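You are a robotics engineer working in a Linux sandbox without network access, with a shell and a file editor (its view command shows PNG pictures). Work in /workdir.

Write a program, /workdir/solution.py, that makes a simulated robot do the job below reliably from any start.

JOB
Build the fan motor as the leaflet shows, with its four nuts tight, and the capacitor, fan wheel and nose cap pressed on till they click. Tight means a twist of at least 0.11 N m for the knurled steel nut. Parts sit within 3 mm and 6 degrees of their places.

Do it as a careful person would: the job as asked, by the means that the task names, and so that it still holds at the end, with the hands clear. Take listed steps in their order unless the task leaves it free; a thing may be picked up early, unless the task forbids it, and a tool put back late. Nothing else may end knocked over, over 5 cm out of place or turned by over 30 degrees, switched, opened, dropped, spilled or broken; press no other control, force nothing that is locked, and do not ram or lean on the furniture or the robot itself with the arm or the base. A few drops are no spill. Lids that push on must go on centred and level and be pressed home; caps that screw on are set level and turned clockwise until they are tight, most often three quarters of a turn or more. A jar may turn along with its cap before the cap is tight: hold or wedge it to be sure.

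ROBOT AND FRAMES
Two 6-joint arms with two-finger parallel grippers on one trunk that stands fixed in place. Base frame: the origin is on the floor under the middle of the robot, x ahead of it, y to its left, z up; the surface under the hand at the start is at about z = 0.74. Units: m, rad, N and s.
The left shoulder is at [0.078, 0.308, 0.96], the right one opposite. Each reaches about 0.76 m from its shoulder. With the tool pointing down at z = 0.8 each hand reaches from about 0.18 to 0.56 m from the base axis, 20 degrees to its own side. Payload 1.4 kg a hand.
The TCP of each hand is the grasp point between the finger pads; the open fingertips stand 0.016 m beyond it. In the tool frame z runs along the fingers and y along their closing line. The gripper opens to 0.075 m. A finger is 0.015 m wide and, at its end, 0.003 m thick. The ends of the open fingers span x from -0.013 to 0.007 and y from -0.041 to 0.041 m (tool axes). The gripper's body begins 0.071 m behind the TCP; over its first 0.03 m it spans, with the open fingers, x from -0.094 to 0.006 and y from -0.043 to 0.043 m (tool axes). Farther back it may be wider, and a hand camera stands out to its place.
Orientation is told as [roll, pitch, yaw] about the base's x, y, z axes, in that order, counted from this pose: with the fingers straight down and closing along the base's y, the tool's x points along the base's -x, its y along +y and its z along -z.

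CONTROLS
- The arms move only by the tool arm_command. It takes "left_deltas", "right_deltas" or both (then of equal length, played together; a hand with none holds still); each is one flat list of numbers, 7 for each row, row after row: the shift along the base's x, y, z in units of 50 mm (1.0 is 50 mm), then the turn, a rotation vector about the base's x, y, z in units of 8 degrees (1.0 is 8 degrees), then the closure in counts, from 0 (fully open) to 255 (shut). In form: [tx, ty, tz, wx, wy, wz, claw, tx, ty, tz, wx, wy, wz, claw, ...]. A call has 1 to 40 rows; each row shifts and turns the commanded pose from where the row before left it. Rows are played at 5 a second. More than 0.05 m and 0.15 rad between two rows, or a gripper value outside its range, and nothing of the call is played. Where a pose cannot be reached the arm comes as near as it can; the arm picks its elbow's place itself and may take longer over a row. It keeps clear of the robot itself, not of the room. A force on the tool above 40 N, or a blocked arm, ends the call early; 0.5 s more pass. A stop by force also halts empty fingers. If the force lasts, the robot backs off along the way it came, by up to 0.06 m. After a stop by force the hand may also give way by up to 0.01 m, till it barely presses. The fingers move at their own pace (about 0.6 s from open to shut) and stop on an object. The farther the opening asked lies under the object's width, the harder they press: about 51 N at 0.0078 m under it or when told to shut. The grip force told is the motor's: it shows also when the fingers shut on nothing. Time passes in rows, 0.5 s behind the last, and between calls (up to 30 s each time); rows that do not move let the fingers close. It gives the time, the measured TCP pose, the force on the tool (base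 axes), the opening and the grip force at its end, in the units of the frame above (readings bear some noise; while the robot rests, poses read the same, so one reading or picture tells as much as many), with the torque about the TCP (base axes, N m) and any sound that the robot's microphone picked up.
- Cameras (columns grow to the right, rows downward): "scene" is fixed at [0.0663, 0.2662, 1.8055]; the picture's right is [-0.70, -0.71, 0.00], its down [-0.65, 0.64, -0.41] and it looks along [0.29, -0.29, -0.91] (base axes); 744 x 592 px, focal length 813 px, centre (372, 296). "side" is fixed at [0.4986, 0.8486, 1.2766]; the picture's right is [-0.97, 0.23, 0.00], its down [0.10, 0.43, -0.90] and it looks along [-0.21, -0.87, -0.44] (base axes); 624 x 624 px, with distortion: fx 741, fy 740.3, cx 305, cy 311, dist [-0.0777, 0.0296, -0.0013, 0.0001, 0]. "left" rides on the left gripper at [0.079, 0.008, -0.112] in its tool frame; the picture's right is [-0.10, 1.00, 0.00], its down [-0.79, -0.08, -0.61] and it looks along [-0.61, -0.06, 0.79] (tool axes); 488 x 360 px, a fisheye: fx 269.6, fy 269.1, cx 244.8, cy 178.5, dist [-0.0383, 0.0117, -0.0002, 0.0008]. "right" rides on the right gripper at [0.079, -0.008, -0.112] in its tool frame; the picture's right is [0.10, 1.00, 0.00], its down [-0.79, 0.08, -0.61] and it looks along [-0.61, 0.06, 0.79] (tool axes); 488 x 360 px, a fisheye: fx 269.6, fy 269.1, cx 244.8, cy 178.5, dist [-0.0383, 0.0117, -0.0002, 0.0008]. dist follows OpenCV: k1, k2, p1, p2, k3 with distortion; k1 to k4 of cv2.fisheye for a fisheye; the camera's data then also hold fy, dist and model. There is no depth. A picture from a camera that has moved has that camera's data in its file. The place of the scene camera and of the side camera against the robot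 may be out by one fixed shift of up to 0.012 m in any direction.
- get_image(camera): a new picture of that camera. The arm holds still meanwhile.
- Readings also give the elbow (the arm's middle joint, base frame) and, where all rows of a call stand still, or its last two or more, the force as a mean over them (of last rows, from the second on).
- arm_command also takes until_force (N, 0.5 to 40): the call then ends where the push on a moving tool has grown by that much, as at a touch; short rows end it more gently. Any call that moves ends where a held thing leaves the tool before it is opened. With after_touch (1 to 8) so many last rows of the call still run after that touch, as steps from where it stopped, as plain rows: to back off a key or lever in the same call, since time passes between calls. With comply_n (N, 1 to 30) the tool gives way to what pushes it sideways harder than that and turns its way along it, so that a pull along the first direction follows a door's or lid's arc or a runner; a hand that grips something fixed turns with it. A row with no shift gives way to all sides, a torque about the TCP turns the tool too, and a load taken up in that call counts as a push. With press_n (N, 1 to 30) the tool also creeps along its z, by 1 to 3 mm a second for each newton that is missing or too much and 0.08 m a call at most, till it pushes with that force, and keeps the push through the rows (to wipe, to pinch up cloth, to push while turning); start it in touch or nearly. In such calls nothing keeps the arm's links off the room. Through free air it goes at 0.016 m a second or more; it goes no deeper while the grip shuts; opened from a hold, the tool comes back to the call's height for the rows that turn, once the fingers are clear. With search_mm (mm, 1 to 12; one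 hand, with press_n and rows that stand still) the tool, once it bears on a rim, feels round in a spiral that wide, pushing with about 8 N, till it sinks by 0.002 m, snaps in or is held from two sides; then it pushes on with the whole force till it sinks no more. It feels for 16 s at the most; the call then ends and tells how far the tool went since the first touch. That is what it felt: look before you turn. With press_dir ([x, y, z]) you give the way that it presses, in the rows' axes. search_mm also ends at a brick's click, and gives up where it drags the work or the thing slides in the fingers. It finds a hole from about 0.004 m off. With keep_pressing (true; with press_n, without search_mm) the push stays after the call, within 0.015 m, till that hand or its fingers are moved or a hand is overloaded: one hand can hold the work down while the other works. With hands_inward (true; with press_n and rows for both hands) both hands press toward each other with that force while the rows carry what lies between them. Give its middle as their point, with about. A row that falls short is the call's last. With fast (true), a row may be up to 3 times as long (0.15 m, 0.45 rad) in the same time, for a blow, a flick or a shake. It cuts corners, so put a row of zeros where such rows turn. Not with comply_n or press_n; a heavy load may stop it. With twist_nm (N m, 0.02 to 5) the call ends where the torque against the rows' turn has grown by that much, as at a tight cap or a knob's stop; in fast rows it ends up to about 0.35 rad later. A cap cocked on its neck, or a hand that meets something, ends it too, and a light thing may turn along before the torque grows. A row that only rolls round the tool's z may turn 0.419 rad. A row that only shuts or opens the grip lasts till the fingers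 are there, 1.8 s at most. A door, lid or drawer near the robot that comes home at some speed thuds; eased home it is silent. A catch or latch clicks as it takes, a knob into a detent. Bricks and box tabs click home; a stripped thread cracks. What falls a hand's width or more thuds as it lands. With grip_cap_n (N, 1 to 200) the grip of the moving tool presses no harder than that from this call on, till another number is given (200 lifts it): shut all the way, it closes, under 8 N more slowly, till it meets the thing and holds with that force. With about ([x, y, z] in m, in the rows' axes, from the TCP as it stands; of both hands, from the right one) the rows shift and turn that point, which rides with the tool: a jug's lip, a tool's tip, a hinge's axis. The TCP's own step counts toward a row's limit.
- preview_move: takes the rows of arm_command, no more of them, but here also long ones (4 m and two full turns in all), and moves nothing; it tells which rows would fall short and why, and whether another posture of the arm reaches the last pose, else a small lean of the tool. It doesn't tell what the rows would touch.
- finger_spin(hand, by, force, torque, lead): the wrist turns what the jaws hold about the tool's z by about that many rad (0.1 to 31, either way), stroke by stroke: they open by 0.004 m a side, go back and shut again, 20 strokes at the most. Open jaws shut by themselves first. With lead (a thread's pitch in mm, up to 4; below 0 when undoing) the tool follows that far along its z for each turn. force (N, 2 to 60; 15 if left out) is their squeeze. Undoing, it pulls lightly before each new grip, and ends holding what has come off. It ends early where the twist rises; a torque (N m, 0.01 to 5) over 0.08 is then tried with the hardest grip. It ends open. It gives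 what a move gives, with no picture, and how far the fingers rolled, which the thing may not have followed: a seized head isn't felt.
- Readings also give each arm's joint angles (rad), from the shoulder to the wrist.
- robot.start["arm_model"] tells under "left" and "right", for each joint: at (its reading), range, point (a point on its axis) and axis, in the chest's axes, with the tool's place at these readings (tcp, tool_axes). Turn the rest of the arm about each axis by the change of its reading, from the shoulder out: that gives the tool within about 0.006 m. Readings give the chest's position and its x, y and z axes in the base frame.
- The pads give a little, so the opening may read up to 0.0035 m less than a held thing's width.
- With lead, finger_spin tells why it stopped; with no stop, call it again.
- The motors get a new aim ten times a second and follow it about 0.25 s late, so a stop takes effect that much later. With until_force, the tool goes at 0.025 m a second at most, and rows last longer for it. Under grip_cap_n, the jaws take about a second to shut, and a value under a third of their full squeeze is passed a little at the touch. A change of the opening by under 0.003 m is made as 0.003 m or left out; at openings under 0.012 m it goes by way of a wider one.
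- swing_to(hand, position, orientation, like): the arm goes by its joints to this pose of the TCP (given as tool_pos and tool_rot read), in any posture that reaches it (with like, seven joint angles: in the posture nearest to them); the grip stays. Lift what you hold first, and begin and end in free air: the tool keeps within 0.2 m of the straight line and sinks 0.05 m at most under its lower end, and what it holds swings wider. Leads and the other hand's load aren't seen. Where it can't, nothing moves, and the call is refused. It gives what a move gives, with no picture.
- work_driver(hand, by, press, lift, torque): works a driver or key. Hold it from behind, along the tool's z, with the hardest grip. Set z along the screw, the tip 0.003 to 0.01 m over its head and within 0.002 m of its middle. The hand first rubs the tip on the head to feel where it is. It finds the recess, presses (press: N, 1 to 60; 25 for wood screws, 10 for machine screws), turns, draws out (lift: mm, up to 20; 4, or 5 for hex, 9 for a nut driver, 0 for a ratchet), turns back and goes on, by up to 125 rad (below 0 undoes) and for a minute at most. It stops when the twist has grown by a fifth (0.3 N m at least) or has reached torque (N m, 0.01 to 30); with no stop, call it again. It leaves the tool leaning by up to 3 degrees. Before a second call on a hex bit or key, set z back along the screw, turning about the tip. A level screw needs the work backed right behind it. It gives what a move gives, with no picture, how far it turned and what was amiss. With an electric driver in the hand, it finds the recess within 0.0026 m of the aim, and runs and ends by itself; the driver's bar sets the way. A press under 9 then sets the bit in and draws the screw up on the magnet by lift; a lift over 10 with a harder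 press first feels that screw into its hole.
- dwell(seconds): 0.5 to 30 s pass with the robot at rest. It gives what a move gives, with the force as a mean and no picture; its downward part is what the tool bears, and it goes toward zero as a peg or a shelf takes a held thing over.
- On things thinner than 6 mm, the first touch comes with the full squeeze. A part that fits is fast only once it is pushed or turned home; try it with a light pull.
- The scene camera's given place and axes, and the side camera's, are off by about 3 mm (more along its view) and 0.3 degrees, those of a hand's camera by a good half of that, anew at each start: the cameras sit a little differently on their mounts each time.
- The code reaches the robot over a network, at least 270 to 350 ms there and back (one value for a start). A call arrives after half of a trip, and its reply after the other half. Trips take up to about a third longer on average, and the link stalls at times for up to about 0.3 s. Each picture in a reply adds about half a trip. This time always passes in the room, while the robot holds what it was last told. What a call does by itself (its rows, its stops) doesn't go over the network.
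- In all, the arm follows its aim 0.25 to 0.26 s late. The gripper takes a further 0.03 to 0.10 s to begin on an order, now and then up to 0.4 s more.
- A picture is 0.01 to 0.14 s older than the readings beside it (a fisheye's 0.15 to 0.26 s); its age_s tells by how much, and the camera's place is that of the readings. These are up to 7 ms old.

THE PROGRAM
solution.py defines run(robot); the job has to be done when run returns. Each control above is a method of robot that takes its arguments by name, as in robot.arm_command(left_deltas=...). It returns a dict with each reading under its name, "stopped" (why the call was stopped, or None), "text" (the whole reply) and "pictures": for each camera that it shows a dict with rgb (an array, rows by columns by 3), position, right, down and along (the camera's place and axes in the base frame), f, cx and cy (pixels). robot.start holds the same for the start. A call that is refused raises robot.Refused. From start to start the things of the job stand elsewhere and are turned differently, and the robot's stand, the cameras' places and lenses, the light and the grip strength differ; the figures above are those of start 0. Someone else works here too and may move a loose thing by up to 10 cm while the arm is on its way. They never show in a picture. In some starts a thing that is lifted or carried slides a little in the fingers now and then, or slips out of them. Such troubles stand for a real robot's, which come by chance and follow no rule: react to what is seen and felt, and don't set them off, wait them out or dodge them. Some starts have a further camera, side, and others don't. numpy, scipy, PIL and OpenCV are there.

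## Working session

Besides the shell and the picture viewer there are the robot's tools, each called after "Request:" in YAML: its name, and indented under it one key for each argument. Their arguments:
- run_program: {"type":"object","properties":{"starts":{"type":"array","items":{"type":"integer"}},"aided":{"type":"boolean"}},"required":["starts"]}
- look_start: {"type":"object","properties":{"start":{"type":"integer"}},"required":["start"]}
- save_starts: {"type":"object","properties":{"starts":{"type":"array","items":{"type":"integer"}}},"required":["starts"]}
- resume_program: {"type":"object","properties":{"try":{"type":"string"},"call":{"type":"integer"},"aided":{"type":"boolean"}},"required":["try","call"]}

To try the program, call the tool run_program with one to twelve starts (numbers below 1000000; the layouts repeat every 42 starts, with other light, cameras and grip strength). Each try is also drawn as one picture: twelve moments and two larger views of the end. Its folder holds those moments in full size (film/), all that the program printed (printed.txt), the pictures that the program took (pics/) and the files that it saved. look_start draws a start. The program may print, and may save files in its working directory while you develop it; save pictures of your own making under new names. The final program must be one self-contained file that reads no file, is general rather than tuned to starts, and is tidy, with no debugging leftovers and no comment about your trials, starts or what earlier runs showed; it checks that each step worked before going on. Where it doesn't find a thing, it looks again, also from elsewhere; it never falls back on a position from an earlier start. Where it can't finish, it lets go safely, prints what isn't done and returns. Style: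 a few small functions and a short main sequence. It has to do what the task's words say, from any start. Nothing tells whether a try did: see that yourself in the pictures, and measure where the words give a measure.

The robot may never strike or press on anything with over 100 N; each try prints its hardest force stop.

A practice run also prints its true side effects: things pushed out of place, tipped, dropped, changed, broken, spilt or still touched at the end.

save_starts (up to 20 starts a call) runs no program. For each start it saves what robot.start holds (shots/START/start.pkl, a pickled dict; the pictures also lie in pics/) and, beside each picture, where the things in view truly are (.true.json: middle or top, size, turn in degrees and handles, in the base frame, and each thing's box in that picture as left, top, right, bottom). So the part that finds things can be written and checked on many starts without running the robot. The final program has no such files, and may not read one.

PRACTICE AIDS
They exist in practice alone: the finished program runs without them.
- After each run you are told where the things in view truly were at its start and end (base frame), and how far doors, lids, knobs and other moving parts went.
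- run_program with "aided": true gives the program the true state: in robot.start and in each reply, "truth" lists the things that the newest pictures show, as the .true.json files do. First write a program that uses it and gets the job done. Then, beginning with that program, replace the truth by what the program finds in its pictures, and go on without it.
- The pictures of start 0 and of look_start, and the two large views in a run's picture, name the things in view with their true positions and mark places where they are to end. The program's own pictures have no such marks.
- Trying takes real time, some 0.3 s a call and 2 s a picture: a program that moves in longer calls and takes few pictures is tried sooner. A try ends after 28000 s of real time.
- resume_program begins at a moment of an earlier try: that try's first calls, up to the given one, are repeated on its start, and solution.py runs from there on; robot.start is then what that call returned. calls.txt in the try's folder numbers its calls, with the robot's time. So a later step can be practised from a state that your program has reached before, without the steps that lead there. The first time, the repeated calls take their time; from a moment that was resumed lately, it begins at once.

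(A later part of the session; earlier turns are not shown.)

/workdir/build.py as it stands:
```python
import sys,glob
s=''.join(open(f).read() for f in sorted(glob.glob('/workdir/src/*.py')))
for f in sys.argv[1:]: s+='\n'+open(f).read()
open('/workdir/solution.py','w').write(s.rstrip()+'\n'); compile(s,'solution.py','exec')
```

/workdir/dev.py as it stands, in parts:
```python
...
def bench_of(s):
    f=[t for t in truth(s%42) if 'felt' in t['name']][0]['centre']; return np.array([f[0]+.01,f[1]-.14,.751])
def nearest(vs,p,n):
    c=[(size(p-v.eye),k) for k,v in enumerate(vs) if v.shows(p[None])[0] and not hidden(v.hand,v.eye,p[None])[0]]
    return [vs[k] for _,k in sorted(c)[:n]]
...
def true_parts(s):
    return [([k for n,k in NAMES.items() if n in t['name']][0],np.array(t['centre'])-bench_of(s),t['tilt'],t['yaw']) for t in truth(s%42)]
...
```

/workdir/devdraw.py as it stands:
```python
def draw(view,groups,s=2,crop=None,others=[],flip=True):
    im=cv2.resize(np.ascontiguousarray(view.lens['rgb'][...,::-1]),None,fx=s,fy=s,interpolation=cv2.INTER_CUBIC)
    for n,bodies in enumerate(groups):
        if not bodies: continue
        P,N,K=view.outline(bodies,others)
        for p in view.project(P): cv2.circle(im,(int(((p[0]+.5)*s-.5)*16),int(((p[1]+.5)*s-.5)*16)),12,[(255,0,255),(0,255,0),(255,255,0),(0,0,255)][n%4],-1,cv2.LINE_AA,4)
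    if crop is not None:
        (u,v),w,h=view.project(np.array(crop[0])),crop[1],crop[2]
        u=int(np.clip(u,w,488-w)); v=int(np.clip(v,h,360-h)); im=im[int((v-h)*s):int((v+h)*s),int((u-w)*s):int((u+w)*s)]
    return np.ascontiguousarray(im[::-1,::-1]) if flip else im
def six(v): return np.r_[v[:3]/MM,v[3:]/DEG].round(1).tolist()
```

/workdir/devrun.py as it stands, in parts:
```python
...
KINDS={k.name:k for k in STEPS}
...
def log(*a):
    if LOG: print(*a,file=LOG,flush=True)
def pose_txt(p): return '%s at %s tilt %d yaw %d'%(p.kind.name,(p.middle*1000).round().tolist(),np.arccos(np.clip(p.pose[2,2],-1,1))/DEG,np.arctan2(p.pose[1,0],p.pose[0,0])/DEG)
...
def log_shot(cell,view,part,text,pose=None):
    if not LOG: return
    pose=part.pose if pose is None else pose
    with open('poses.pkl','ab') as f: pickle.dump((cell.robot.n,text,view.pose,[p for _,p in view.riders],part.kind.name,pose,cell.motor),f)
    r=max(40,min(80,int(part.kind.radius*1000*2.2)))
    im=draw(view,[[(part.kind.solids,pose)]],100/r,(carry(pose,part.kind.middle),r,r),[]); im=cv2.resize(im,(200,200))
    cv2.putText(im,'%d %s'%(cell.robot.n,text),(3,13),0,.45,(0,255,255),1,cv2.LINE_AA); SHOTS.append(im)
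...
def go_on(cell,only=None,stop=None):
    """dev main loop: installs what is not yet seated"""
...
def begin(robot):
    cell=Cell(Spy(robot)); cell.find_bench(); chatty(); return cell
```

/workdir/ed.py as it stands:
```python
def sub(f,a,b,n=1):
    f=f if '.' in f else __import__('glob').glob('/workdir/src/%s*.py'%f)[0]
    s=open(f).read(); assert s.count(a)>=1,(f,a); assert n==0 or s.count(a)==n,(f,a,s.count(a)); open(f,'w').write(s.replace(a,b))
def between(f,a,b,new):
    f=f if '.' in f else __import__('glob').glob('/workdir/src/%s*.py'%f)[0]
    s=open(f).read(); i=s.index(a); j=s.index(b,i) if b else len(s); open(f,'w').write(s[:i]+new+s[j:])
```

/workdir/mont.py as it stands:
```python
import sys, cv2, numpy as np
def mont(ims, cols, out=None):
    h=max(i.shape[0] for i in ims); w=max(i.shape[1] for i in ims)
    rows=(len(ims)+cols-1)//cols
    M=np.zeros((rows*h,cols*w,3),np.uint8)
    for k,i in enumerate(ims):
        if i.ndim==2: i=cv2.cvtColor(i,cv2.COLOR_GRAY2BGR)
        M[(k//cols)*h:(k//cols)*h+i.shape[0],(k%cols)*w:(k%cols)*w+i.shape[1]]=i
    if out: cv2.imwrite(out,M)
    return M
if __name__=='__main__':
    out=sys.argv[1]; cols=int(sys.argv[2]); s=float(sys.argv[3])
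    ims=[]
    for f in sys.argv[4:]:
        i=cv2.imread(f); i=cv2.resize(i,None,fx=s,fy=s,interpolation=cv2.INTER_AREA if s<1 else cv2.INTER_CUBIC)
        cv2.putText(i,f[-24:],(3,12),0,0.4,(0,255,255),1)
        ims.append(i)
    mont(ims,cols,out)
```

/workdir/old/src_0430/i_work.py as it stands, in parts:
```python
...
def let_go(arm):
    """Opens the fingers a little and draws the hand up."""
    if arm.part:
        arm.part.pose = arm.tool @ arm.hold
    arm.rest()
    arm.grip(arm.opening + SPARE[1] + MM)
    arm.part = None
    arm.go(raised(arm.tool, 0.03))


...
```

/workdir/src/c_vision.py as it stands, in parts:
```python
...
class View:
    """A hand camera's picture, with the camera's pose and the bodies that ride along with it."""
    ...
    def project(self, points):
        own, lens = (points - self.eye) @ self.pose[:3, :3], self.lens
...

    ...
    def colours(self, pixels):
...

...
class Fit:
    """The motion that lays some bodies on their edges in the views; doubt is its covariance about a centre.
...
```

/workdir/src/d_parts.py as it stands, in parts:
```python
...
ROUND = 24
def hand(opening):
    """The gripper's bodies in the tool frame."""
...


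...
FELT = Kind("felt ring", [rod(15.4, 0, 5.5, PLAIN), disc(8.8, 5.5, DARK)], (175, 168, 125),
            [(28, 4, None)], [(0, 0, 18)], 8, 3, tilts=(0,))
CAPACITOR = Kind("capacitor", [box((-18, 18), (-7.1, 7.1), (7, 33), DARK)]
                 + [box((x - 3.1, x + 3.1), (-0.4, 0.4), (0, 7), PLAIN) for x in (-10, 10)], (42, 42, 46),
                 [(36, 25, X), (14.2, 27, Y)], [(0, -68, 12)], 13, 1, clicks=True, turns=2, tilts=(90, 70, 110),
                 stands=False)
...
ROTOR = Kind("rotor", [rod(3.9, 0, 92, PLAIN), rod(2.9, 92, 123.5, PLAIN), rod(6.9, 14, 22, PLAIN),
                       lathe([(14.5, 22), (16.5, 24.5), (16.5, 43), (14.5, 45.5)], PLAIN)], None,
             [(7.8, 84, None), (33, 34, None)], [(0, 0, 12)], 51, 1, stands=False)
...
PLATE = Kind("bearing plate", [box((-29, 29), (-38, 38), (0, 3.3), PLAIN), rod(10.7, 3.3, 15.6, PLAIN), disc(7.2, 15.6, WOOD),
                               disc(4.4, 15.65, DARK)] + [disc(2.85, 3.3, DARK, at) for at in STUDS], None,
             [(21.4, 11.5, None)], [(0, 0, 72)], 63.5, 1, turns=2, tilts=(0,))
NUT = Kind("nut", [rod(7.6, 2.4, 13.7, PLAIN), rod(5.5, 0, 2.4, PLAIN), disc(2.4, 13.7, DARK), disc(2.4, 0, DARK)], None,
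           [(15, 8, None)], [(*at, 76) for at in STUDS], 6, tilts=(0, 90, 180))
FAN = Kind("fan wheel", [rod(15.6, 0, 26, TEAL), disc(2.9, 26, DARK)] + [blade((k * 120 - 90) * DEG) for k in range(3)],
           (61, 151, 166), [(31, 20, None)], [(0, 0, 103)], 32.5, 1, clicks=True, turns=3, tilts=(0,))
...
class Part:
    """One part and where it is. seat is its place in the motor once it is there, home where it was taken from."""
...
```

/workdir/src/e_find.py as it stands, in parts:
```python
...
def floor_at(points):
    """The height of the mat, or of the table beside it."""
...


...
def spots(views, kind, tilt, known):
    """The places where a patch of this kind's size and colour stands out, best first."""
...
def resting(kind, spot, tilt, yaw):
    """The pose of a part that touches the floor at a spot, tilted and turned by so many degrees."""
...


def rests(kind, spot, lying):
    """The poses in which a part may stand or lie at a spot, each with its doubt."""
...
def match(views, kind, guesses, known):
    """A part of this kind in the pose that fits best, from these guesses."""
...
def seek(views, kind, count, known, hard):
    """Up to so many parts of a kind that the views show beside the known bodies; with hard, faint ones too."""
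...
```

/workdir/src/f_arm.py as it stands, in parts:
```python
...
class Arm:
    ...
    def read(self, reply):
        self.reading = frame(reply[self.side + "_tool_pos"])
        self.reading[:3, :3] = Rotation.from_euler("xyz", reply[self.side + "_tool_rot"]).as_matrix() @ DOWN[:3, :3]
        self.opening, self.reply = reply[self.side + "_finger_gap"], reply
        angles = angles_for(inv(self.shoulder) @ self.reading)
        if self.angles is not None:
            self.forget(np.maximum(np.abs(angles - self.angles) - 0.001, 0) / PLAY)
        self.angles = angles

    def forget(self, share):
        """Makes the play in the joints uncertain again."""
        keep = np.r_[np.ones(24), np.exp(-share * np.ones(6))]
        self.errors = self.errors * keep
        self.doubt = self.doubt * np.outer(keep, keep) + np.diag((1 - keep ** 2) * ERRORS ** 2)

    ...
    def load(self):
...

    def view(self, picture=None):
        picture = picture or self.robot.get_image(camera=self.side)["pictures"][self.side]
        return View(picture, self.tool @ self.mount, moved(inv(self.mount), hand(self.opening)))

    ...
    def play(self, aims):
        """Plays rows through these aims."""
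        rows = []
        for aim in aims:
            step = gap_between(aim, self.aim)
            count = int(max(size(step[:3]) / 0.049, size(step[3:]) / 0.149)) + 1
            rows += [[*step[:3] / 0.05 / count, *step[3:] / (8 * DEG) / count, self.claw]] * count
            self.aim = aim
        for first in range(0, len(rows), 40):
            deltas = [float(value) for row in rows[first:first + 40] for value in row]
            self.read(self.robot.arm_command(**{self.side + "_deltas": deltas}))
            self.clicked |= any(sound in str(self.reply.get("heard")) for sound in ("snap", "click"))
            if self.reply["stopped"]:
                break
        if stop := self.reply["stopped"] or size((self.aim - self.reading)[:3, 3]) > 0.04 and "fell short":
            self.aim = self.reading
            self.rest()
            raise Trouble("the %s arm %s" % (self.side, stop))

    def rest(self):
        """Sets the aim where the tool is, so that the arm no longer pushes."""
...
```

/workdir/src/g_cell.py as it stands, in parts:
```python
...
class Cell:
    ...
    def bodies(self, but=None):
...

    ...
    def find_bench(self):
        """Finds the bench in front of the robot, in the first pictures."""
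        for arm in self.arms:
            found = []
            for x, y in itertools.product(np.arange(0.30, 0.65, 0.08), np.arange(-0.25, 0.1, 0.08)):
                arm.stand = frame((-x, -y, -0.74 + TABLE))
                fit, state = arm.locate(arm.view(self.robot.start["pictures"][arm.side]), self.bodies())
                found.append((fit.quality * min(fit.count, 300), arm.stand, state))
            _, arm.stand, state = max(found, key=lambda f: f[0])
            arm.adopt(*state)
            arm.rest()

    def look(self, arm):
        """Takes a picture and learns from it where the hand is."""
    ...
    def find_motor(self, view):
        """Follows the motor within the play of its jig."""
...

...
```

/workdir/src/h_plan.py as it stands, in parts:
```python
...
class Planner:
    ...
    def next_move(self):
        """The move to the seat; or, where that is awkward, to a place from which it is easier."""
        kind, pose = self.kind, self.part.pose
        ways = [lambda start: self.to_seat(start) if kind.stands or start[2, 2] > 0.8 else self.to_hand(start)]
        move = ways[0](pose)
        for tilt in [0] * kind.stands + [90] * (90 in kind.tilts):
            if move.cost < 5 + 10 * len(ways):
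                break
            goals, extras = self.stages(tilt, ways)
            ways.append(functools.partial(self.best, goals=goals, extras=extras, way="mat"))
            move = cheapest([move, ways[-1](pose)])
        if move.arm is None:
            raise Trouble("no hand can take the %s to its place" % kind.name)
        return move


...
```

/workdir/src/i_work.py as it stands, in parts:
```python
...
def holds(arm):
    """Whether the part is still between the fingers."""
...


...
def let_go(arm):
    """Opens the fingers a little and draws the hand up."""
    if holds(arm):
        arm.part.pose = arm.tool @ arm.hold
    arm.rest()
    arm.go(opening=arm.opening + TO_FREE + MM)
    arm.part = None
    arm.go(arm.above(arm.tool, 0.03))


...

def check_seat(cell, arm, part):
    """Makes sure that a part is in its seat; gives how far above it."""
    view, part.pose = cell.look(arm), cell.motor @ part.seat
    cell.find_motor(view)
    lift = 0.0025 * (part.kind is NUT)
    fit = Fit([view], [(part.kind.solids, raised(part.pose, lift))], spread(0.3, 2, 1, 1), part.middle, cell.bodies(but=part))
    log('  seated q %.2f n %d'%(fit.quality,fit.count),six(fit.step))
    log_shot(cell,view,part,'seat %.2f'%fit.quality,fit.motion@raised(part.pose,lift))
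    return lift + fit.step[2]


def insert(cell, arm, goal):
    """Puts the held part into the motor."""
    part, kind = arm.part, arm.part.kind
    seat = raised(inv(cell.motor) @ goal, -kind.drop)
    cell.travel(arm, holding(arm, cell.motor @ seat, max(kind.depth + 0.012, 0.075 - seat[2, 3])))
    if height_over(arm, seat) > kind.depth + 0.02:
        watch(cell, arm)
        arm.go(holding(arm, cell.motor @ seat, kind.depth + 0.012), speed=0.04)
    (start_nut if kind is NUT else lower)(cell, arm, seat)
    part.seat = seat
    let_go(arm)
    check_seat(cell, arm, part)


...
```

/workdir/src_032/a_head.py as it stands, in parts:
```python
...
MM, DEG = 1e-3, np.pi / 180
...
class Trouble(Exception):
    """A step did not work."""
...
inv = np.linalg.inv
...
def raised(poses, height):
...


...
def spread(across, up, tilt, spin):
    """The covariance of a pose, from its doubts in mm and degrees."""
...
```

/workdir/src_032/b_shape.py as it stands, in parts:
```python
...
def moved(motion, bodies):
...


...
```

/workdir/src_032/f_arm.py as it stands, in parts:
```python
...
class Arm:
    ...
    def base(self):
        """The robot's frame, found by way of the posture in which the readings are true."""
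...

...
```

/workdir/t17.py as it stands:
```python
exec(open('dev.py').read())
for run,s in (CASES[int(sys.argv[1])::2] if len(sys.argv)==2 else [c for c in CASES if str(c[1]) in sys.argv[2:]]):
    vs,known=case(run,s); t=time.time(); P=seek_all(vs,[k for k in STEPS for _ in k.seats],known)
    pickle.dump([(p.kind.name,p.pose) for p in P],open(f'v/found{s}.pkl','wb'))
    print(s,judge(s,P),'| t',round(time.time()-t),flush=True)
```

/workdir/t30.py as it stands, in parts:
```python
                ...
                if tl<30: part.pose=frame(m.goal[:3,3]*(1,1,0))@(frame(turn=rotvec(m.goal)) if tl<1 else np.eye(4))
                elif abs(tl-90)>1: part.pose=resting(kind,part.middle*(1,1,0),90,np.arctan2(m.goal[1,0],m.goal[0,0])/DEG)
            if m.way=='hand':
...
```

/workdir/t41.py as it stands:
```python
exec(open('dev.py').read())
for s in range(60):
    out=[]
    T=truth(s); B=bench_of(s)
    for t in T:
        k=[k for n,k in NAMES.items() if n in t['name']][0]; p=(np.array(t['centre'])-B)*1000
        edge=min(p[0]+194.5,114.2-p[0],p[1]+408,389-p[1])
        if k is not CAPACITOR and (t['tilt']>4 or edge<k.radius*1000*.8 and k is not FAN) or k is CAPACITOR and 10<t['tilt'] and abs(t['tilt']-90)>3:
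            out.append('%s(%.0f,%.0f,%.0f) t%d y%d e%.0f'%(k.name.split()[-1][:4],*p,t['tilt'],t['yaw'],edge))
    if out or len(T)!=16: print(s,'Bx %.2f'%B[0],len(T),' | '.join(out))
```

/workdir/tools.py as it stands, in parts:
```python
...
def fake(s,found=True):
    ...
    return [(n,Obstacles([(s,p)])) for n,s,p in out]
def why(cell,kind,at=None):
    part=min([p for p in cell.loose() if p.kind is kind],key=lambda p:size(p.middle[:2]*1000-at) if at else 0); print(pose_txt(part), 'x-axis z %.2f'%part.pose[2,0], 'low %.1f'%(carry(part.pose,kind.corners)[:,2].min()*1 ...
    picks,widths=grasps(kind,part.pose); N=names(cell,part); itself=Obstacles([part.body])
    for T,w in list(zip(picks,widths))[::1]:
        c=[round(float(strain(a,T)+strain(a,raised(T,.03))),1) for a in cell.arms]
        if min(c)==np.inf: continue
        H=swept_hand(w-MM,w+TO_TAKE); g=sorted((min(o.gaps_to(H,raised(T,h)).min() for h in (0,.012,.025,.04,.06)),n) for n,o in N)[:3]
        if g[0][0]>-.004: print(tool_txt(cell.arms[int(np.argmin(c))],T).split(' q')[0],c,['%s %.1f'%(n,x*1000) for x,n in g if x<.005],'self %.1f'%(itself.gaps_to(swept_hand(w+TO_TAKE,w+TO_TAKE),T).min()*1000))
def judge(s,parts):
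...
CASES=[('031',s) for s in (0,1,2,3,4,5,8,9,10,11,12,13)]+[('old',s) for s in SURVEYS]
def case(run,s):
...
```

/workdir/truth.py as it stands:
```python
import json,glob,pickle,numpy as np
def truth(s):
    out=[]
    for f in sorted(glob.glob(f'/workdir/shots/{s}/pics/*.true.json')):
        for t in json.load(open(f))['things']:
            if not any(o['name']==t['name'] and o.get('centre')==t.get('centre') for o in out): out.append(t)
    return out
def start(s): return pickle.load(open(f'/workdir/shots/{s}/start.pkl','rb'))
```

```bash
cd /workdir && sed -i 's/g=sorted((min(o.gaps_to(H,raised(T,h))/g=sorted((min(o.gaps_to(H,cell.arms[0].above(T,h))/; s/if g\[0\]\[0\]>-.004:/if g[0][0]>-lim:/; s/def why(cell,kind,at=None):/def why(cell,kind,at=None,lim=.004):/' tools.py && cat > t42.py <<'E'
exec(open('dev.py').read())
for s,at in ((7,(-222,-198)),(30,(-223,-33)),(30,(-221,-205))):
    cell=fake(s,False); print('==',s, cell.arms[0].base[:3,3], bench_of(s)); why(cell,NUT,at,.012)
E
time python3 t42.py; python3 t41.py | head -60
```

```text
== 7 [-0.38861657  0.11006238 -0.75094901] [ 0.389 -0.11   0.751]
nut at [-222.0, -198.0, -5.0] tilt 180 yaw -156 x-axis z 0.00 low -10.9
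right head 24 lean -29 [inf, 0.6] ['bench0 0.4', 'bench1 1.0', 'nut 2.2'] self 5.9
right head 24 lean -24 [inf, 0.2] ['trunk -3.9', 'bench1 1.0', 'bench0 1.3'] self 5.9
right head 9 lean -29 [inf, 0.5] ['bench1 1.0', 'nut 1.2', 'bench0 1.6'] self 5.9
right head 9 lean -25 [inf, 0.1] ['trunk -0.8', 'bench1 1.0', 'nut 1.7'] self 5.9
right head -5 lean -29 [inf, 0.5] ['bench1 1.0', 'bench0 1.6'] self 5.9
right head -5 lean -25 [inf, 0.1] ['bench1 1.0', 'trunk 2.0', 'bench0 3.4'] self 5.9
right head -5 lean -20 [inf, 0.0] ['trunk -10.6', 'bench1 1.0', 'bench0 4.7'] self 5.9
right head -20 lean -29 [inf, 0.5] ['bench0 0.9', 'bench1 1.0'] self 5.9
right head -20 lean -25 [inf, 0.2] ['trunk -1.9', 'bench1 1.0', 'bench0 1.3'] self 5.9
right head -35 lean -29 [inf, 0.6] ['nut -2.3', 'trunk -1.1', 'bench0 -0.4'] self 5.9
right head -35 lean -25 [inf, 0.2] ['trunk -5.6', 'nut -0.0', 'bench1 1.0'] self 5.9
right head 39 lean -29 [inf, 0.7] ['trunk -3.5', 'bench0 -0.6', 'nut 0.9'] self 5.9
right head 39 lean -25 [inf, 0.3] ['trunk -8.3', 'bench0 0.9', 'bench1 1.0'] self 5.9
== 30 [-0.38924588  0.06006637 -0.75090145] [ 0.389 -0.06   0.751]
nut at [-223.0, -33.0, -5.0] tilt 180 yaw 25 x-axis z 0.00 low -10.9
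right head 41 lean -29 [2.9, 1.1] ['trunk -5.8', 'sleeve -4.9', 'bench0 0.2'] self 5.9
right head 41 lean -25 [2.8, 0.8] ['trunk -10.5', 'sleeve -2.0', 'bench1 1.0'] self 5.9
right head 26 lean -29 [2.3, 1.1] ['sleeve -3.4', 'bench1 1.0', 'bench0 1.1'] self 5.9
right head 26 lean -25 [1.9, 0.7] ['sleeve -1.7', 'bench1 1.0', 'trunk 1.2'] self 5.9
right head 26 lean -19 [1.8, 0.6] ['trunk -2.6', 'bench1 1.0', 'bench0 3.1'] self 5.9
right head 26 lean -14 [2.0, 0.8] ['trunk -8.2', 'bench1 1.0', 'bench0 4.0'] self 5.9
right head 10 lean -29 [2.0, 1.1] ['nose cap -6.2', 'bench1 1.0', 'bench0 1.4'] self 5.9
right head 10 lean -25 [1.6, 0.8] ['nose cap -3.6', 'bench1 1.0', 'bench0 3.3'] self 5.9
right head 10 lean -20 [1.5, 0.7] ['bench1 1.0', 'nose cap 2.8', 'trunk 4.3'] self 6.0
right head 10 lean -14 [1.7, 0.8] ['bench1 1.0', 'trunk 1.1', 'bench0 4.8'] self 6.0
right head 10 lean -10 [2.1, 1.2] ['trunk -2.3', 'bench1 1.0'] self 5.9
right head 10 lean -4 [2.8, 1.9] ['trunk -8.3', 'bench1 1.0'] self 5.9
right head -3 lean -29 [1.8, 1.2] ['nose cap -7.9', 'bench1 1.0', 'bench0 2.0'] self 5.9
right head -3 lean -25 [1.4, 0.8] ['nose cap -3.1', 'bench1 1.0', 'bench0 3.7'] self 5.9
right head -3 lean -20 [1.3, 0.7] ['bench1 1.0', 'nose cap 1.9'] self 5.9
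right head -3 lean -14 [1.4, 0.9] ['bench1 1.0', 'trunk 4.2'] self 5.9
right head -3 lean -10 [1.9, 1.3] ['trunk 0.9', 'bench1 1.0'] self 5.9
right head -3 lean -5 [2.5, 2.0] ['trunk -2.7', 'bench1 1.0'] self 5.9
right head -3 lean 0 [3.5, 3.0] ['trunk -9.1', 'bench1 1.0'] self 5.9
right head -18 lean -29 [2.7, 1.3] ['nose cap -7.2', 'bench1 1.0', 'bench0 1.4'] self 5.9
right head -18 lean -25 [1.3, 0.9] ['nose cap -2.6', 'bench1 1.0', 'bench0 2.4'] self 5.9
right head -18 lean -20 [1.1, 0.9] ['trunk 0.7', 'bench1 1.0', 'nose cap 1.9'] self 5.9
right head -18 lean -14 [1.3, 1.1] ['trunk -2.6', 'bench1 1.0', 'bench0 4.7'] self 5.9
right head -18 lean -10 [1.7, 1.5] ['trunk -8.4', 'bench1 1.0'] self 5.9
right head -33 lean -29 [inf, 1.5] ['nose cap -8.1', 'trunk -0.2', 'bench0 0.4'] self 5.9
right head -33 lean -25 [4.0, 1.1] ['nose cap -5.5', 'trunk -4.1', 'bench1 1.0'] self 5.9
right head -33 lean -20 [1.2, 1.1] ['trunk -9.3', 'bench1 1.0', 'nose cap 1.9'] self 5.9
== 30 [-0.38924588  0.06006637 -0.75090145] [ 0.389 -0.06   0.751]
nut at [-221.0, -205.0, -5.0] tilt 180 yaw -85 x-axis z 0.00 low -10.9
right head 35 lean -29 [4.2, 0.7] ['bench0 -0.7', 'bench1 1.0', 'trunk 1.2'] self 5.9
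right head 35 lean -25 [4.0, 0.3] ['trunk -3.0', 'bench0 0.7', 'bench1 1.0'] self 5.9
right head 35 lean -20 [4.2, 0.2] ['trunk -8.2', 'bench1 1.0', 'bench0 1.3'] self 5.9
right head 19 lean -29 [inf, 0.6] ['bench0 0.1', 'bench1 1.0'] self 5.9
right head 19 lean -25 [inf, 0.2] ['bench1 1.0', 'bench0 1.3', 'trunk 5.0'] self 5.9
right head 19 lean -19 [inf, 0.1] ['trunk -3.5', 'bench1 1.0', 'bench0 2.8'] self 5.9
right head 5 lean -29 [inf, 0.5] ['bench1 1.0', 'bench0 1.4'] self 5.9
right head 5 lean -25 [inf, 0.2] ['bench1 1.0', 'bench0 3.3', 'trunk 4.8'] self 5.9
right head 5 lean -20 [inf, 0.0] ['trunk -6.5', 'bench1 1.0', 'bench0 4.0'] self 5.9
right head -9 lean -29 [inf, 0.5] ['bench1 1.0', 'bench0 1.3'] self 5.9
right head -9 lean -25 [inf, 0.2] ['bench1 1.0', 'bench0 2.4', 'trunk 3.2'] self 5.9
right head -9 lean -19 [inf, 0.0] ['trunk -7.6', 'bench1 1.0', 'bench0 3.1'] self 5.9
right head -24 lean -29 [inf, 0.6] ['bench0 -0.4', 'bench1 1.0'] self 5.9
right head -24 lean -25 [inf, 0.2] ['bench1 1.0', 'bench0 1.2', 'trunk 2.9'] self 5.9
right head -24 lean -20 [inf, 0.1] ['trunk -0.2', 'bench1 1.0', 'bench0 1.9'] self 5.9
right head -24 lean -14 [inf, 0.2] ['trunk -5.3', 'bench1 1.0', 'bench0 2.7'] self 5.9
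right head -24 lean -10 [inf, 0.6] ['trunk -11.3', 'bench1 1.0', 'bench0 4.0'] self 5.9
right head -40 lean -29 [inf, 0.6] ['trunk -2.9', 'bench0 -0.4', 'bench1 1.0'] self 5.9
right head -40 lean -25 [inf, 0.3] ['trunk -7.6', 'bench0 0.4', 'bench1 1.0'] self 5.9
0 Bx 0.44 16 whee(16,-322,19) t5 y81 e86
1 Bx 0.39 16 slee(-184,387,9) t0 y-148 e2 | nut(-205,-234,-4) t0 y32 e-11
2 Bx 0.49 16 nut(-90,-405,7) t0 y58 e3
3 Bx 0.54 16 nut(-55,-429,-4) t0 y-90 e-21
4 Bx 0.49 16 nut(-194,-128,7) t0 y-33 e0
6 Bx 0.44 16 nut(-173,-430,-4) t0 y164 e-22 | nut(-114,-405,7) t0 y-122 e3 | capa(-202,-130,5) t113 y180 e-8 | whee(-11,-423,11) t9 y-87 e-15
7 Bx 0.39 16 nut(-222,-198,-4) t180 y-156 e-28
8 Bx 0.49 16 nut(-191,-33,7) t0 y-10 e4 | nut(-209,-352,-4) t0 y-168 e-14 | nut(-109,-404,7) t0 y4 e4
10 Bx 0.54 16 core(86,257,18) t0 y151 e28 | nut(-5,-424,-4) t0 y152 e-16
11 Bx 0.49 16 slee(-99,385,9) t0 y-43 e4 | nut(-190,68,7) t0 y89 e4 | whee(7,-339,17) t5 y91 e69
12 Bx 0.54 16 nut(-189,-81,7) t0 y51 e5 | nut(-189,-224,7) t0 y-62 e5
13 Bx 0.54 16 nut(-203,-33,-4) t0 y96 e-8 | nut(-53,-427,-4) t0 y138 e-19 | nut(-161,-425,-4) t0 y-147 e-17
15 Bx 0.49 16 nut(-210,-390,-4) t90 y-86 e-15 | nut(-157,-436,-4) t0 y63 e-28
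16 Bx 0.39 16 core(77,211,18) t0 y-71 e37 | nut(-205,-363,-4) t0 y-133 e-11 | capa(-206,128,3) t116 y180 e-12
17 Bx 0.54 16 nut(-193,-140,7) t0 y111 e1
18 Bx 0.39 16 roto(27,203,17) t90 y-118 e87 | nut(-172,-405,7) t0 y-129 e3 | nut(-133,-424,-4) t90 y177 e-16 | capa(-201,-5,5) t127 y-180 e-6
19 Bx 0.54 16 nut(-205,-257,-4) t90 y-90 e-11 | whee(-12,-409,13) t8 y71 e-1
20 Bx 0.44 16 nut(-140,-405,7) t0 y-106 e3
21 Bx 0.54 16 core(-168,270,18) t0 y-38 e26 | slee(-161,386,9) t0 y-2 e3
22 Bx 0.49 16 nut(-107,-442,-4) t0 y-122 e-34
23 Bx 0.49 16 nut(-189,93,7) t0 y-9 e6 | nut(-206,-417,-4) t0 y68 e-12 | whee(27,-344,17) t7 y4 e64
25 Bx 0.54 16 nut(-205,-357,-4) t0 y140 e-11 | nut(-71,-424,-4) t90 y2 e-16
26 Bx 0.54 16 nut(-193,-42,7) t0 y-79 e1
27 Bx 0.54 16 core(82,177,18) t0 y93 e32 | nut(-204,62,-4) t0 y74 e-10
28 Bx 0.54 16 nut(-77,-428,-4) t0 y-160 e-20 | capa(-211,-72,0) t64 y-180 e-17 | whee(42,-315,17) t5 y-180 e72
29 Bx 0.54 16 slee(-192,364,9) t0 y113 e2 | nut(-193,46,7) t0 y-8 e1
30 Bx 0.39 16 nut(-223,-33,-4) t180 y26 e-28 | nut(-221,-205,-4) t180 y-85 e-26 | nut(-68,-441,-4) t90 y-122 e-33
31 Bx 0.54 16 nut(-204,36,-4) t90 y-91 e-10 | nut(-213,-303,-4) t90 y-88 e-19 | whee(1,-360,15) t5 y82 e48
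32 Bx 0.44 16 nut(-204,-390,-4) t90 y86 e-10 | nut(-93,-422,-4) t90 y-3 e-14
33 Bx 0.39 16 nut(-194,-266,7) t0 y-118 e0 | nut(-144,-433,-4) t0 y76 e-25
34 Bx 0.44 16 nut(-190,-123,7) t0 y-154 e4 | nut(-153,-422,-4) t0 y145 e-14
35 Bx 0.49 16 nut(-215,-350,-4) t90 y100 e-20 | nut(-23,-425,-4) t0 y-8 e-17
36 Bx 0.54 16 nut(-221,68,-4) t180 y161 e-27 | nut(-193,-437,-4) t180 y27 e-29 | nut(-98,-437,-4) t0 y-59 e-29 | capa(-204,-56,4) t119 y-179 e-10
37 Bx 0.44 16 nut(-65,-438,-4) t0 y-170 e-30
38 Bx 0.44 16 nut(-194,-157,7) t0 y153 e0 | whee(10,-338,18) t5 y-89 e70
40 Bx 0.44 16 slee(-142,400,-2) t0 y-33 e-11 | nut(-74,-404,7) t0 y47 e4 | capa(-204,2,4) t113 y-180 e-10
41 Bx 0.39 16 nut(-194,-97,7) t0 y-134 e0 | nut(-130,-406,7) t0 y-67 e2
42 Bx 0.44 16 whee(16,-322,19) t5 y81 e86
43 Bx 0.39 16 slee(-184,387,9) t0 y-148 e2 | nut(-205,-234,-4) t0 y32 e-11
44 Bx 0.49 16 nut(-90,-405,7) t0 y58 e3
45 Bx 0.54 16 nut(-55,-429,-4) t0 y-90 e-21
46 Bx 0.49 16 nut(-194,-128,7) t0 y-33 e0
48 Bx 0.44 16 nut(-173,-430,-4) t0 y164 e-22 | nut(-114,-405,7) t0 y-122 e3 | capa(-202,-130,5) t113 y-180 e-8 | whee(-10,-423,11) t9 y-87 e-15
49 Bx 0.39 16 nut(-222,-198,-4) t180 y-156 e-28
50 Bx 0.49 16 nut(-191,-33,7) t0 y-10 e4 | nut(-209,-352,-4) t0 y-168 e-14 | nut(-109,-404,7) t0 y4 e4
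52 Bx 0.54 16 core(86,257,18) t0 y151 e28 | nut(-5,-424,-4) t0 y151 e-16
53 Bx 0.49 16 slee(-99,385,9) t0 y-43 e4 | nut(-190,68,7) t0 y89 e4 | whee(7,-339,17) t5 y91 e69
54 Bx 0.54 16 nut(-189,-81,7) t0 y51 e5 | nut(-189,-224,7) t0 y-62 e5
55 Bx 0.54 16 nut(-203,-33,-4) t0 y96 e-8 | nut(-53,-427,-4) t0 y138 e-19 | nut(-161,-425,-4) t0 y-147 e-17
57 Bx 0.49 16 nut(-210,-390,-4) t90 y-86 e-15 | nut(-157,-436,-4) t0 y63 e-28
58 Bx 0.39 16 core(77,211,18) t0 y-71 e37 | nut(-205,-363,-4) t0 y-133 e-11 | capa(-206,128,3) t116 y180 e-12
59 Bx 0.54 16 nut(-193,-140,7) t0 y111 e1
real	0m40.590s
user	0m40.685s
sys	0m0.092s
```

```bash
cd /workdir && python3 - <<'E'
from ed import *
sub('h_plan',"for tilt in [0] * kind.stands + [90] * (90 in kind.tilts):","for tilt in [0] * kind.stands + [90] * (90 in kind.tilts) + [180] * int(pose[2, 2] < -0.8):")
E
(time python3 t30.py "[7,30]" nut) 2>&1 | cut -c1-230 | sed -E 's/ q \[[^]]*\]//g'
```

```text
=== layout 7 7 [ 0.389 -0.11   0.751]
 2.9s MOVE seat 4.1 nut at [-101.0, -148.0, 8.0] tilt 0 yaw 24 right head 39 lean 14 -> right head -15 lean 14 
 2.5s MOVE seat 4.9 nut at [-165.0, -291.0, 8.0] tilt 0 yaw -129 right head -84 lean 20 -> right head 45 lean 19 
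 2.4s MOVE seat 4.0 nut at [-97.0, -313.0, 8.0] tilt 0 yaw 25 right head -64 lean 14 -> right head 74 lean 14 
128.9s MOVE mat 44.4 nut at [-222.0, -198.0, -5.0] tilt 180 yaw -156 right head -5 lean -25 -> right head 59 lean -24 nut at [50.0, -160.0, 6.0] tilt 180 yaw -
 9.0s MOVE mat 17.3 nut at [50.0, -160.0, 8.0] tilt 90 yaw -90 right head 0 lean 35 -> right head 59 lean -34 nut at [-150.0, -80.0, 9.0] tilt 19 yaw -30
 4.0s MOVE seat 4.3 nut at [-149.0, -78.0, 8.0] tilt 0 yaw 0 right head 75 lean 20 -> right head 75 lean 20 
=== layout 30 30 [ 0.389 -0.06   0.751]
 2.5s MOVE seat 4.4 nut at [-150.0, -341.0, 8.0] tilt 0 yaw -10 right head -70 lean 14 -> right head -15 lean 14 
145.8s MOVE mat 44.4 nut at [-223.0, -33.0, -5.0] tilt 180 yaw 25 right head -3 lean -14 -> right head -75 lean -15 nut at [50.0, -160.0, 6.0] tilt 180 yaw -45
 9.3s MOVE mat 17.9 nut at [50.0, -160.0, 8.0] tilt 90 yaw -45 right head 45 lean 35 -> right head -59 lean -34 nut at [-150.0, -120.0, 9.0] tilt 19 yaw -149
 4.7s MOVE seat 4.6 nut at [-149.0, -122.0, 8.0] tilt 0 yaw 0 right head 75 lean 20 -> right head 44 lean 20 
139.2s MOVE mat 44.5 nut at [-221.0, -205.0, -5.0] tilt 180 yaw -85 right head 5 lean -25 -> right head 90 lean -25 nut at [-150.0, 20.0, 6.0] tilt 180 yaw 0
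11.9s MOVE mat 17.8 nut at [-150.0, 20.0, 8.0] tilt 90 yaw 0 right head 90 lean 40 -> right head 0 lean -29 nut at [-150.0, -200.0, 9.0] tilt 19 yaw -90
 3.3s MOVE seat 4.2 nut at [-147.0, -200.0, 8.0] tilt 0 yaw 0 right head 75 lean 14 -> right head 75 lean 14 
12.8s MOVE mat 21.0 nut at [-69.0, -440.0, -4.0] tilt 90 yaw -121 right head -31 lean 35 -> right head -59 lean -34 nut at [-150.0, -120.0, 9.0] tilt 19 yaw -149
 5.3s MOVE seat 4.3 nut at [-149.0, -122.0, 8.0] tilt 0 yaw 0 right head 75 lean 20 -> right head 75 lean 20 

real	8m5.966s
user	7m46.849s
sys	1m13.359s
```

```bash
cd /workdir && (python3 t17.py 0 > t17a.txt 2>&1 & python3 t17.py 1 > t17b.txt 2>&1; wait); cat t17a.txt t17b.txt
```

```text
Still running in the background as job /tmp/bash_jobs.1000/462527e7f6bf (pid 7853).
```

```bash
cd /workdir && cat t17a.txt t17b.txt
```

```text
0 bush: 65 capa: 59 ring: 66 core: 64 roto: 52 coll: 62 slee: 66 63 59 54 plat: 57 nut: 62 58 57 53 whee: 57 cap: 45 | t 25
2 bush: 66 capa: 65 ring: 66 core: 64 roto: 55 coll: 63 slee: 69 65 62 47 plat: 53 nut: 61 60 59 56 whee: 57 cap: 53 | t 26
4 bush: 63 capa: 40 ring: 65 core: 65 roto: 54 coll: 62 slee: 60 59 58 57 plat: 47 nut: 53 50 42 38 whee: 67 cap: 42 | t 61
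8 bush: 64 capa: 65 ring: 64 core: 67 roto: 58 coll: 67 slee: 67 62 61 59 plat: 52 nut: 63 62 56 53 whee: 59 cap: 45 | t 21
10 bush: 60 capa: 45 ring: 61 core: 61 roto: 53 coll: 64 slee: 62 58 57 50 plat: 46 nut: 56 55 49 40(1mm,179/0) whee: 52 cap: 37 | t 58
12 bush: 63 capa: 52 ring: 63 core: 64 roto: 62 coll: 68 slee: 70 70 68 57 plat: 52 nut: 60 53 40(1mm,179/0) 38(4mm,90/0) whee: 44 cap: 46 | t 68
30 bush: 69 capa: 47 ring: 67 core: 65 roto: 55 coll: 70 slee: 67 67 66 64 plat: 49 nut: 51 36 34 33(13mm,89/180) whee: 60 cap: 43 | t 56
48 bush: 64 capa: 49 ring: 66 core: 70 roto: 50 coll: 58 slee: 60 57 52 52 plat: 52 nut: 55 53 51 36(1mm,179/0) whee: 56 cap: 41 | t 59
57 bush: 68 capa: 43 ring: 67 core: 67 roto: 60 coll: 61 slee: 65 64 61 61 plat: 47 nut: 62 61 59 51 whee: 51 cap: 42 | t 36
60 bush: 53 capa: 56(6mm,50/127) ring: 64 core: 53 roto:- coll: 58 slee: 62 54 51 49 plat: 52 nut: 66 64 51 36(18mm,90/0) whee: 43 cap: 46 | t 107
67 bush: 69 capa: 46 ring: 65 core: 62 roto: 55 coll: 67 slee: 67 64 64 62 plat: 57 nut: 58 53 53 38 whee: 64 cap: 39 | t 47
73 bush: 62 capa: 63 ring: 60 core: 53 roto: 48 coll: 65 slee: 66 55 55 49 plat: 49 nut: 62 58 44 40(101mm,89/90) whee: 50 cap: 46 | t 27
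83 bush: 58 capa: 54 ring: 65 core: 67 roto: 58 coll: 65 slee: 63 59 59 57 plat: 59 nut: 61 56 54 54 whee: 64 cap: 48 | t 10
1 bush: 61 capa: 65 ring: 64 core: 62 roto: 57 coll: 67 slee:- 65 63 50 plat: 57 nut: 66 62 54 54 whee: 52 cap: 48 | t 32
3 bush: 62 capa: 66 ring: 65 core: 64 roto: 55 coll: 70 slee: 65 63 55 55 plat: 53 nut: 59 55 52 51 whee: 65 cap: 53 | t 26
5 bush: 60 capa: 58 ring: 64 core: 58 roto: 53 coll: 51 slee: 54 54 51 50 plat: 52 nut: 55 55 52 51 whee: 68 cap: 52(0mm,90/0) | t 22
9 bush: 66 capa: 64 ring: 66 core: 58 roto: 56 coll: 60 slee: 66 63 59 52 plat: 54 nut: 58 54 53 47 whee: 64 cap: 49 | t 23
11 bush: 63 capa: 59 ring: 63 core: 56 roto: 55 coll: 66 slee: 54 53 53 37 plat: 49 nut: 58 58 52 39(1mm,179/0) whee: 52 cap: 41 | t 60
13 bush: 57 capa: 60 ring: 62 core: 59 roto: 58 coll: 67 slee: 55 54 53 51 plat: 50 nut: 64 60 56 39(2mm,179/0) whee: 63 cap: 40 | t 45
45 bush: 63 capa: 65 ring: 70 core: 66 roto: 58 coll: 73 slee: 63 61 58 57 plat: 52 nut: 58 56 54 49 whee: 63 cap: 47 | t 24
49 bush: 63 capa: 48 ring: 62 core: 54 roto: 43 coll: 56 slee: 57 53 51 43 plat: 54 nut: 60 57 57 36(113mm,90/0) whee: 49 cap: 46 | t 83
58 bush: 58 capa: 48(5mm,67/116) ring: 64 core: 58 roto: 47 coll: 60 slee: 62 51 48 46 plat: 49 nut: 60 57 52 51 whee: 51 cap: 57 | t 27
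61 bush: 71 capa: 68 ring: 67 core: 69 roto: 59 coll: 69 slee: 65 64 61 61 plat: 50 nut: 60 54 48 44 whee: 49 cap: 41 | t 67
70 bush: 65 capa: 53 ring: 61 core: 50 roto: 44 coll: 64 slee: 62 54 52 51 plat: 56 nut: 63 62 55 51 whee: 67 cap: 44 | t 74
78 bush: 60 capa: 56 ring: 63 core: 53 roto: 44 coll: 62 slee: 54 51 49 44(5mm,90/0) plat: 48 nut: 53 50(1mm,0/180) 39(3mm,179/180) 38(2mm,179/0) whee: 50 cap: 51 | t 83
```

```bash
cd /workdir && cat > t46.py <<'E'
exec(open('dev.py').read())
vs,known=case('old',60)
k,p,tilt,yaw=[t for t in true_parts(60) if t[0] is ROTOR][0]; print(p,tilt,yaw)
P=[Part(KINDS[n],q) for n,q in pickle.load(open('v/found60.pkl','rb'))]
kn=known+[q.body for q in P]
for tl in (0,90):
    S=spots(vs,ROTOR,tl,kn)[:10]; print(tl,(S*1000).round().tolist())
ims=[]
for v in nearest(vs,p,3): ims.append(cv2.resize(draw(v,[],2,(p,110,110)),(440,440)))
cv2.imwrite('v/a.png',np.hstack(ims))
for tl in (90,100,80):
  for y in range(0,360,30):
    for d in (-.0,):
        pass
print(ROTOR.middle, ROTOR.radius)
E
python3 t46.py
```

```text
[0.027 0.203 0.017] 90 -118.0
0 [[10.0, 216.0, 34.0], [-12.0, 226.0, 34.0], [-142.0, -414.0, 23.0], [-194.0, 380.0, 34.0], [-218.0, -432.0, 23.0], [-20.0, -406.0, 34.0], [-10.0, 162.0, 34.0], [-50.0, 392.0, 23.0], [-204.0, 38.0, 23.0], [68.0, 188.0, 34.0]]
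90 [[18.0, 212.0, 17.0], [-8.0, 224.0, 17.0], [-136.0, -418.0, 6.0], [-192.0, 382.0, 17.0], [-216.0, -438.0, 6.0], [-202.0, 28.0, 6.0], [-16.0, -414.0, 6.0], [96.0, 372.0, 17.0], [74.0, 182.0, 17.0], [-46.0, 398.0, 6.0]]
[-0.       0.       0.03375] 0.016500000000000004
```

View /workdir/v/a.png

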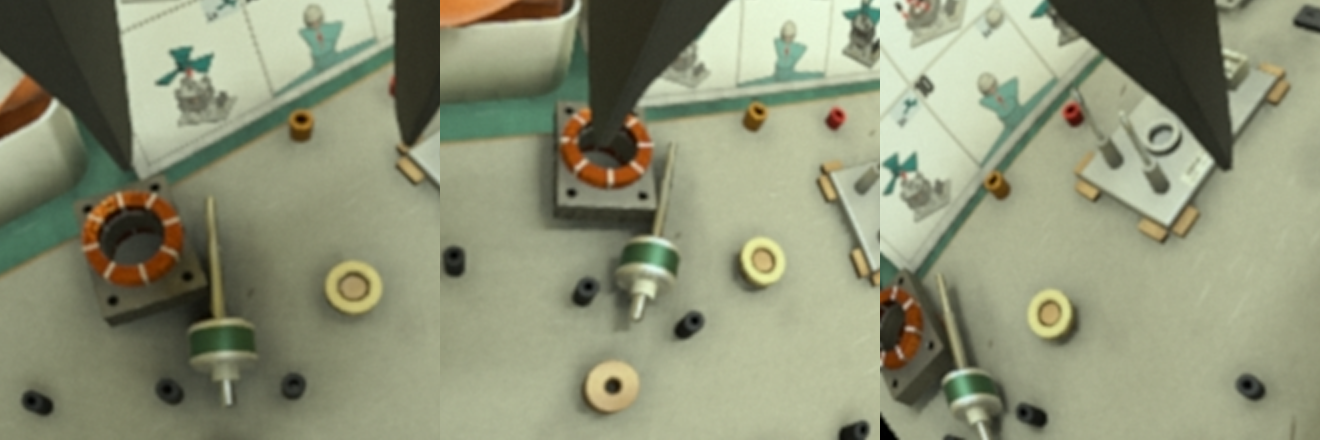

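```bash
cd /workdir && cat > t46.py <<'E'
exec(open('dev.py').read())
vs,known=case('old',60)
v=nearest(vs,np.array([.002,.216,.03]),2)
for w in v: print(w.colours(w.project(np.array([[.002,.216+d,.03] for d in (-.008,0,.008)]))).round())
for run,s in CASES[::3]+[('old',60)]:
    vs,known=case(run,s)
    k,p,tilt,yaw=[t for t in true_parts(s) if t[0] is ROTOR][0]
    if s==60: p=np.array([.002,.216,0])
    P=[Part(KINDS[n],q) for n,q in pickle.load(open(f'v/found{s}.pkl','rb')) if n not in('rotor','nose cap')]
    kn=known+[q.body for q in P]; out=[]
    for tint in (None,(65,105,78)):
        ROTOR.tint=tint
        S=spots(vs,ROTOR,90 if s==60 else 0,kn)[:12]; d=np.linalg.norm((S-p)[:,:2],axis=1)*1000; out.append((int(d.argmin()),round(d.min())))
    print(s,out,flush=True)
E
python3 t46.py
```

```text
[[47. 64. 43.]
 [58. 84. 67.]
 [42. 60. 41.]]
[[ 61.  87.  70.]
 [105. 150. 138.]
 [ 61.  84.  65.]]
0 [(0, 4), (10, 106)]
3 [(0, 2), (8, 185)]
8 [(0, 1), (11, 164)]
11 [(0, 1), (11, 105)]
30 [(0, 3), (2, 81)]
49 [(1, 2), (5, 189)]
60 [(1, 13), (8, 234)]
70 [(0, 14), (4, 152)]
83 [(0, 1), (11, 77)]
60 [(1, 13), (8, 234)]
```

```bash
cd /workdir && python3 - <<'E'
from ed import *
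between('e_find','def rests(kind','def match(','''def rests(kind, spot, lying):
    """The poses in which a part may stand or lie at a spot, each with its doubt."""
    long = lying and kind is ROTOR
    reach = 8 if long else 2.5 + 0.1 * kind.radius / MM
    loose = kind in (FELT, PLATE, FAN, CAPACITOR)
    lean = 12 if kind is CAPACITOR else 3 if loose else 0.5
    floors = set(floor_at(spot + 0.4 * kind.radius * np.array([X, -X, Y, -Y])))
    turns, step = (1, 15 if long else 45) if lying else (kind.turns, 30)
    for tilt, floor in itertools.product(kind.tilts, floors):
        for yaw in np.arange(0, 359 / turns, step) if lying == bool(tilt % 180) else []:
            pose = resting(kind, np.array([*spot[:2], floor]), tilt, yaw)
            yield pose, spread(reach, 4 if loose else 0.5, lean, min(step / 1.5, 20) if turns < ROUND else 0.1)


''')
E
cat > t46.py <<'E'
exec(open('dev.py').read())
vs,known=case('old',60)
P=[Part(KINDS[n],q) for n,q in pickle.load(open('v/found60.pkl','rb'))]
kn=known+[q.body for q in P]
for k in range(2):
  for hard in (False,True):
    t=time.time(); F=seek(vs,ROTOR,1,kn,hard); print([(pose_txt(p),p.quality) for p in F],time.time()-t)
E
python3 t46.py
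```

```text
[] 26.692594051361084
[('rotor at [1.0, 216.0, 17.0] tilt 89 yaw 61', 0.3834408873761543)] 39.1350417137146
[] 25.232719898223877
[('rotor at [1.0, 216.0, 17.0] tilt 89 yaw 61', 0.38161289784865926)] 38.869622468948364
```

```bash
cd /workdir && python3 - <<'E'
from ed import *
between('i_work','def check_seat(','def insert(','''def check_seat(cell, arm, part):
    """Makes sure that a part is in its seat, or a nut on its stud; gives how far above the seat it is."""
    view, kind = cell.look(arm), part.kind
    cell.find_motor(view)
    part.pose = cell.motor @ part.seat
    lifts = np.arange(0.0025 * (kind is NUT), kind.depth, 0.006)
    fits = [Fit([view], [(kind.solids, raised(part.pose, lift))], spread(0.3, 2, 1, 1), part.middle + Z * lift, cell.bodies(but=part), 100)
            for lift in lifts]
    k = np.argmax([max(1.3 * fits[0].quality, 0.4)] + [fit.quality for fit in fits[1:]])
    lift = lifts[k] + fits[k].step[2]
    log('  seated q %.2f n %d lift %.1f'%(fits[0].quality,fits[0].count,lift*1000),six(fits[0].step),[round(f.quality,2) for f in fits[1:]])
    log_shot(cell,view,part,'seat %.2f'%fits[k].quality,fits[k].motion@raised(part.pose,lifts[k]))
    if fits[k].quality < 0.1 and fits[k].count > 20:
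        part.seat = None
        raise Trouble("the %s is not in its seat" % kind.name)
    if lift > 0.003 and kind is not NUT and not kind.clicks and fits[k].quality > 0.4:
        part.pose, part.seat, part.home = raised(part.pose, lift), None, None
        raise Trouble("the %s is stuck above its seat" % kind.name)
    return lift


''')
sub('i_work','''    if holds(arm):
        arm.part.pose = arm.tool @ arm.hold
    arm.rest()''','''    if arm.part:
        arm.part.pose = arm.tool @ arm.hold
    arm.rest()''')
sub('f_arm','''            self.clicked |= any(sound in str(self.reply.get("heard")) for sound in ("snap", "click"))
''','')
sub('f_arm','''        self.opening, self.reply = reply[self.side + "_finger_gap"], reply
''','''        self.opening, self.reply = reply[self.side + "_finger_gap"], reply
        self.listen(reply)
''')
sub('f_arm','''    def forget(self, share):''','''    def listen(self, reply):
        self.clicked |= any(sound in str(reply.get("heard")) for sound in ("snap", "click"))

    def forget(self, share):''')
sub('f_arm','''    def view(self, picture=None):
        picture = picture or self.robot.get_image(camera=self.side)["pictures"][self.side]
        return View(picture, self.tool @ self.mount, moved(inv(self.mount), hand(self.opening)))''','''    def view(self, reply=None):
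        reply = reply or self.robot.get_image(camera=self.side)
        self.listen(reply)
        return View(reply["pictures"][self.side], self.tool @ self.mount, moved(inv(self.mount), hand(self.opening)))''')
sub('g_cell','arm.view(self.robot.start["pictures"][arm.side])','arm.view(self.robot.start)')
sub('t30.py',"elif abs(tl-90)>1:","elif abs(tl-90)>1 and tl<150:")
E
grep -n "\.view(" src/*.py dev*.py tools.py; grep -h "HEARD" runs/032_start*/log.txt | sed -E 's/call [0-9]+//' | sort | uniq -c; grep -h "seated" runs/032_start*/log.txt | awk '{print $3, $5, $8}' | head -0; head -20 runs/032_start0/calls.txt
```

```text
src/g_cell.py:60:                fit, state = arm.locate(arm.view(self.robot.start), self.bodies())
src/g_cell.py:70:            view = arm.view()
      8   HEARD snap 
1 4.6 s swing_to
2 10.9 s swing_to
3 14.1 s arm_command
4 16.7 s arm_command
5 17.0 s get_image
6 20.1 s arm_command
7 20.5 s get_image
8 23.1 s arm_command
9 23.5 s get_image
10 26.7 s arm_command
11 27.1 s get_image
12 29.8 s arm_command
13 30.1 s get_image
14 33.1 s arm_command
15 33.4 s get_image
16 40.3 s arm_command
17 45.8 s arm_command
18 46.2 s get_image
19 49.7 s arm_command
20 50.1 s get_image
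```

```bash
cd /workdir && cat > xa.py <<'E'
def run(robot):
    LIMIT.update(real=1500,each=3)
    cell=begin(robot)
    go_on(cell,stop='04')
E
python3 build.py devdraw.py devrun.py xa.py
```

```text
(no output)
```

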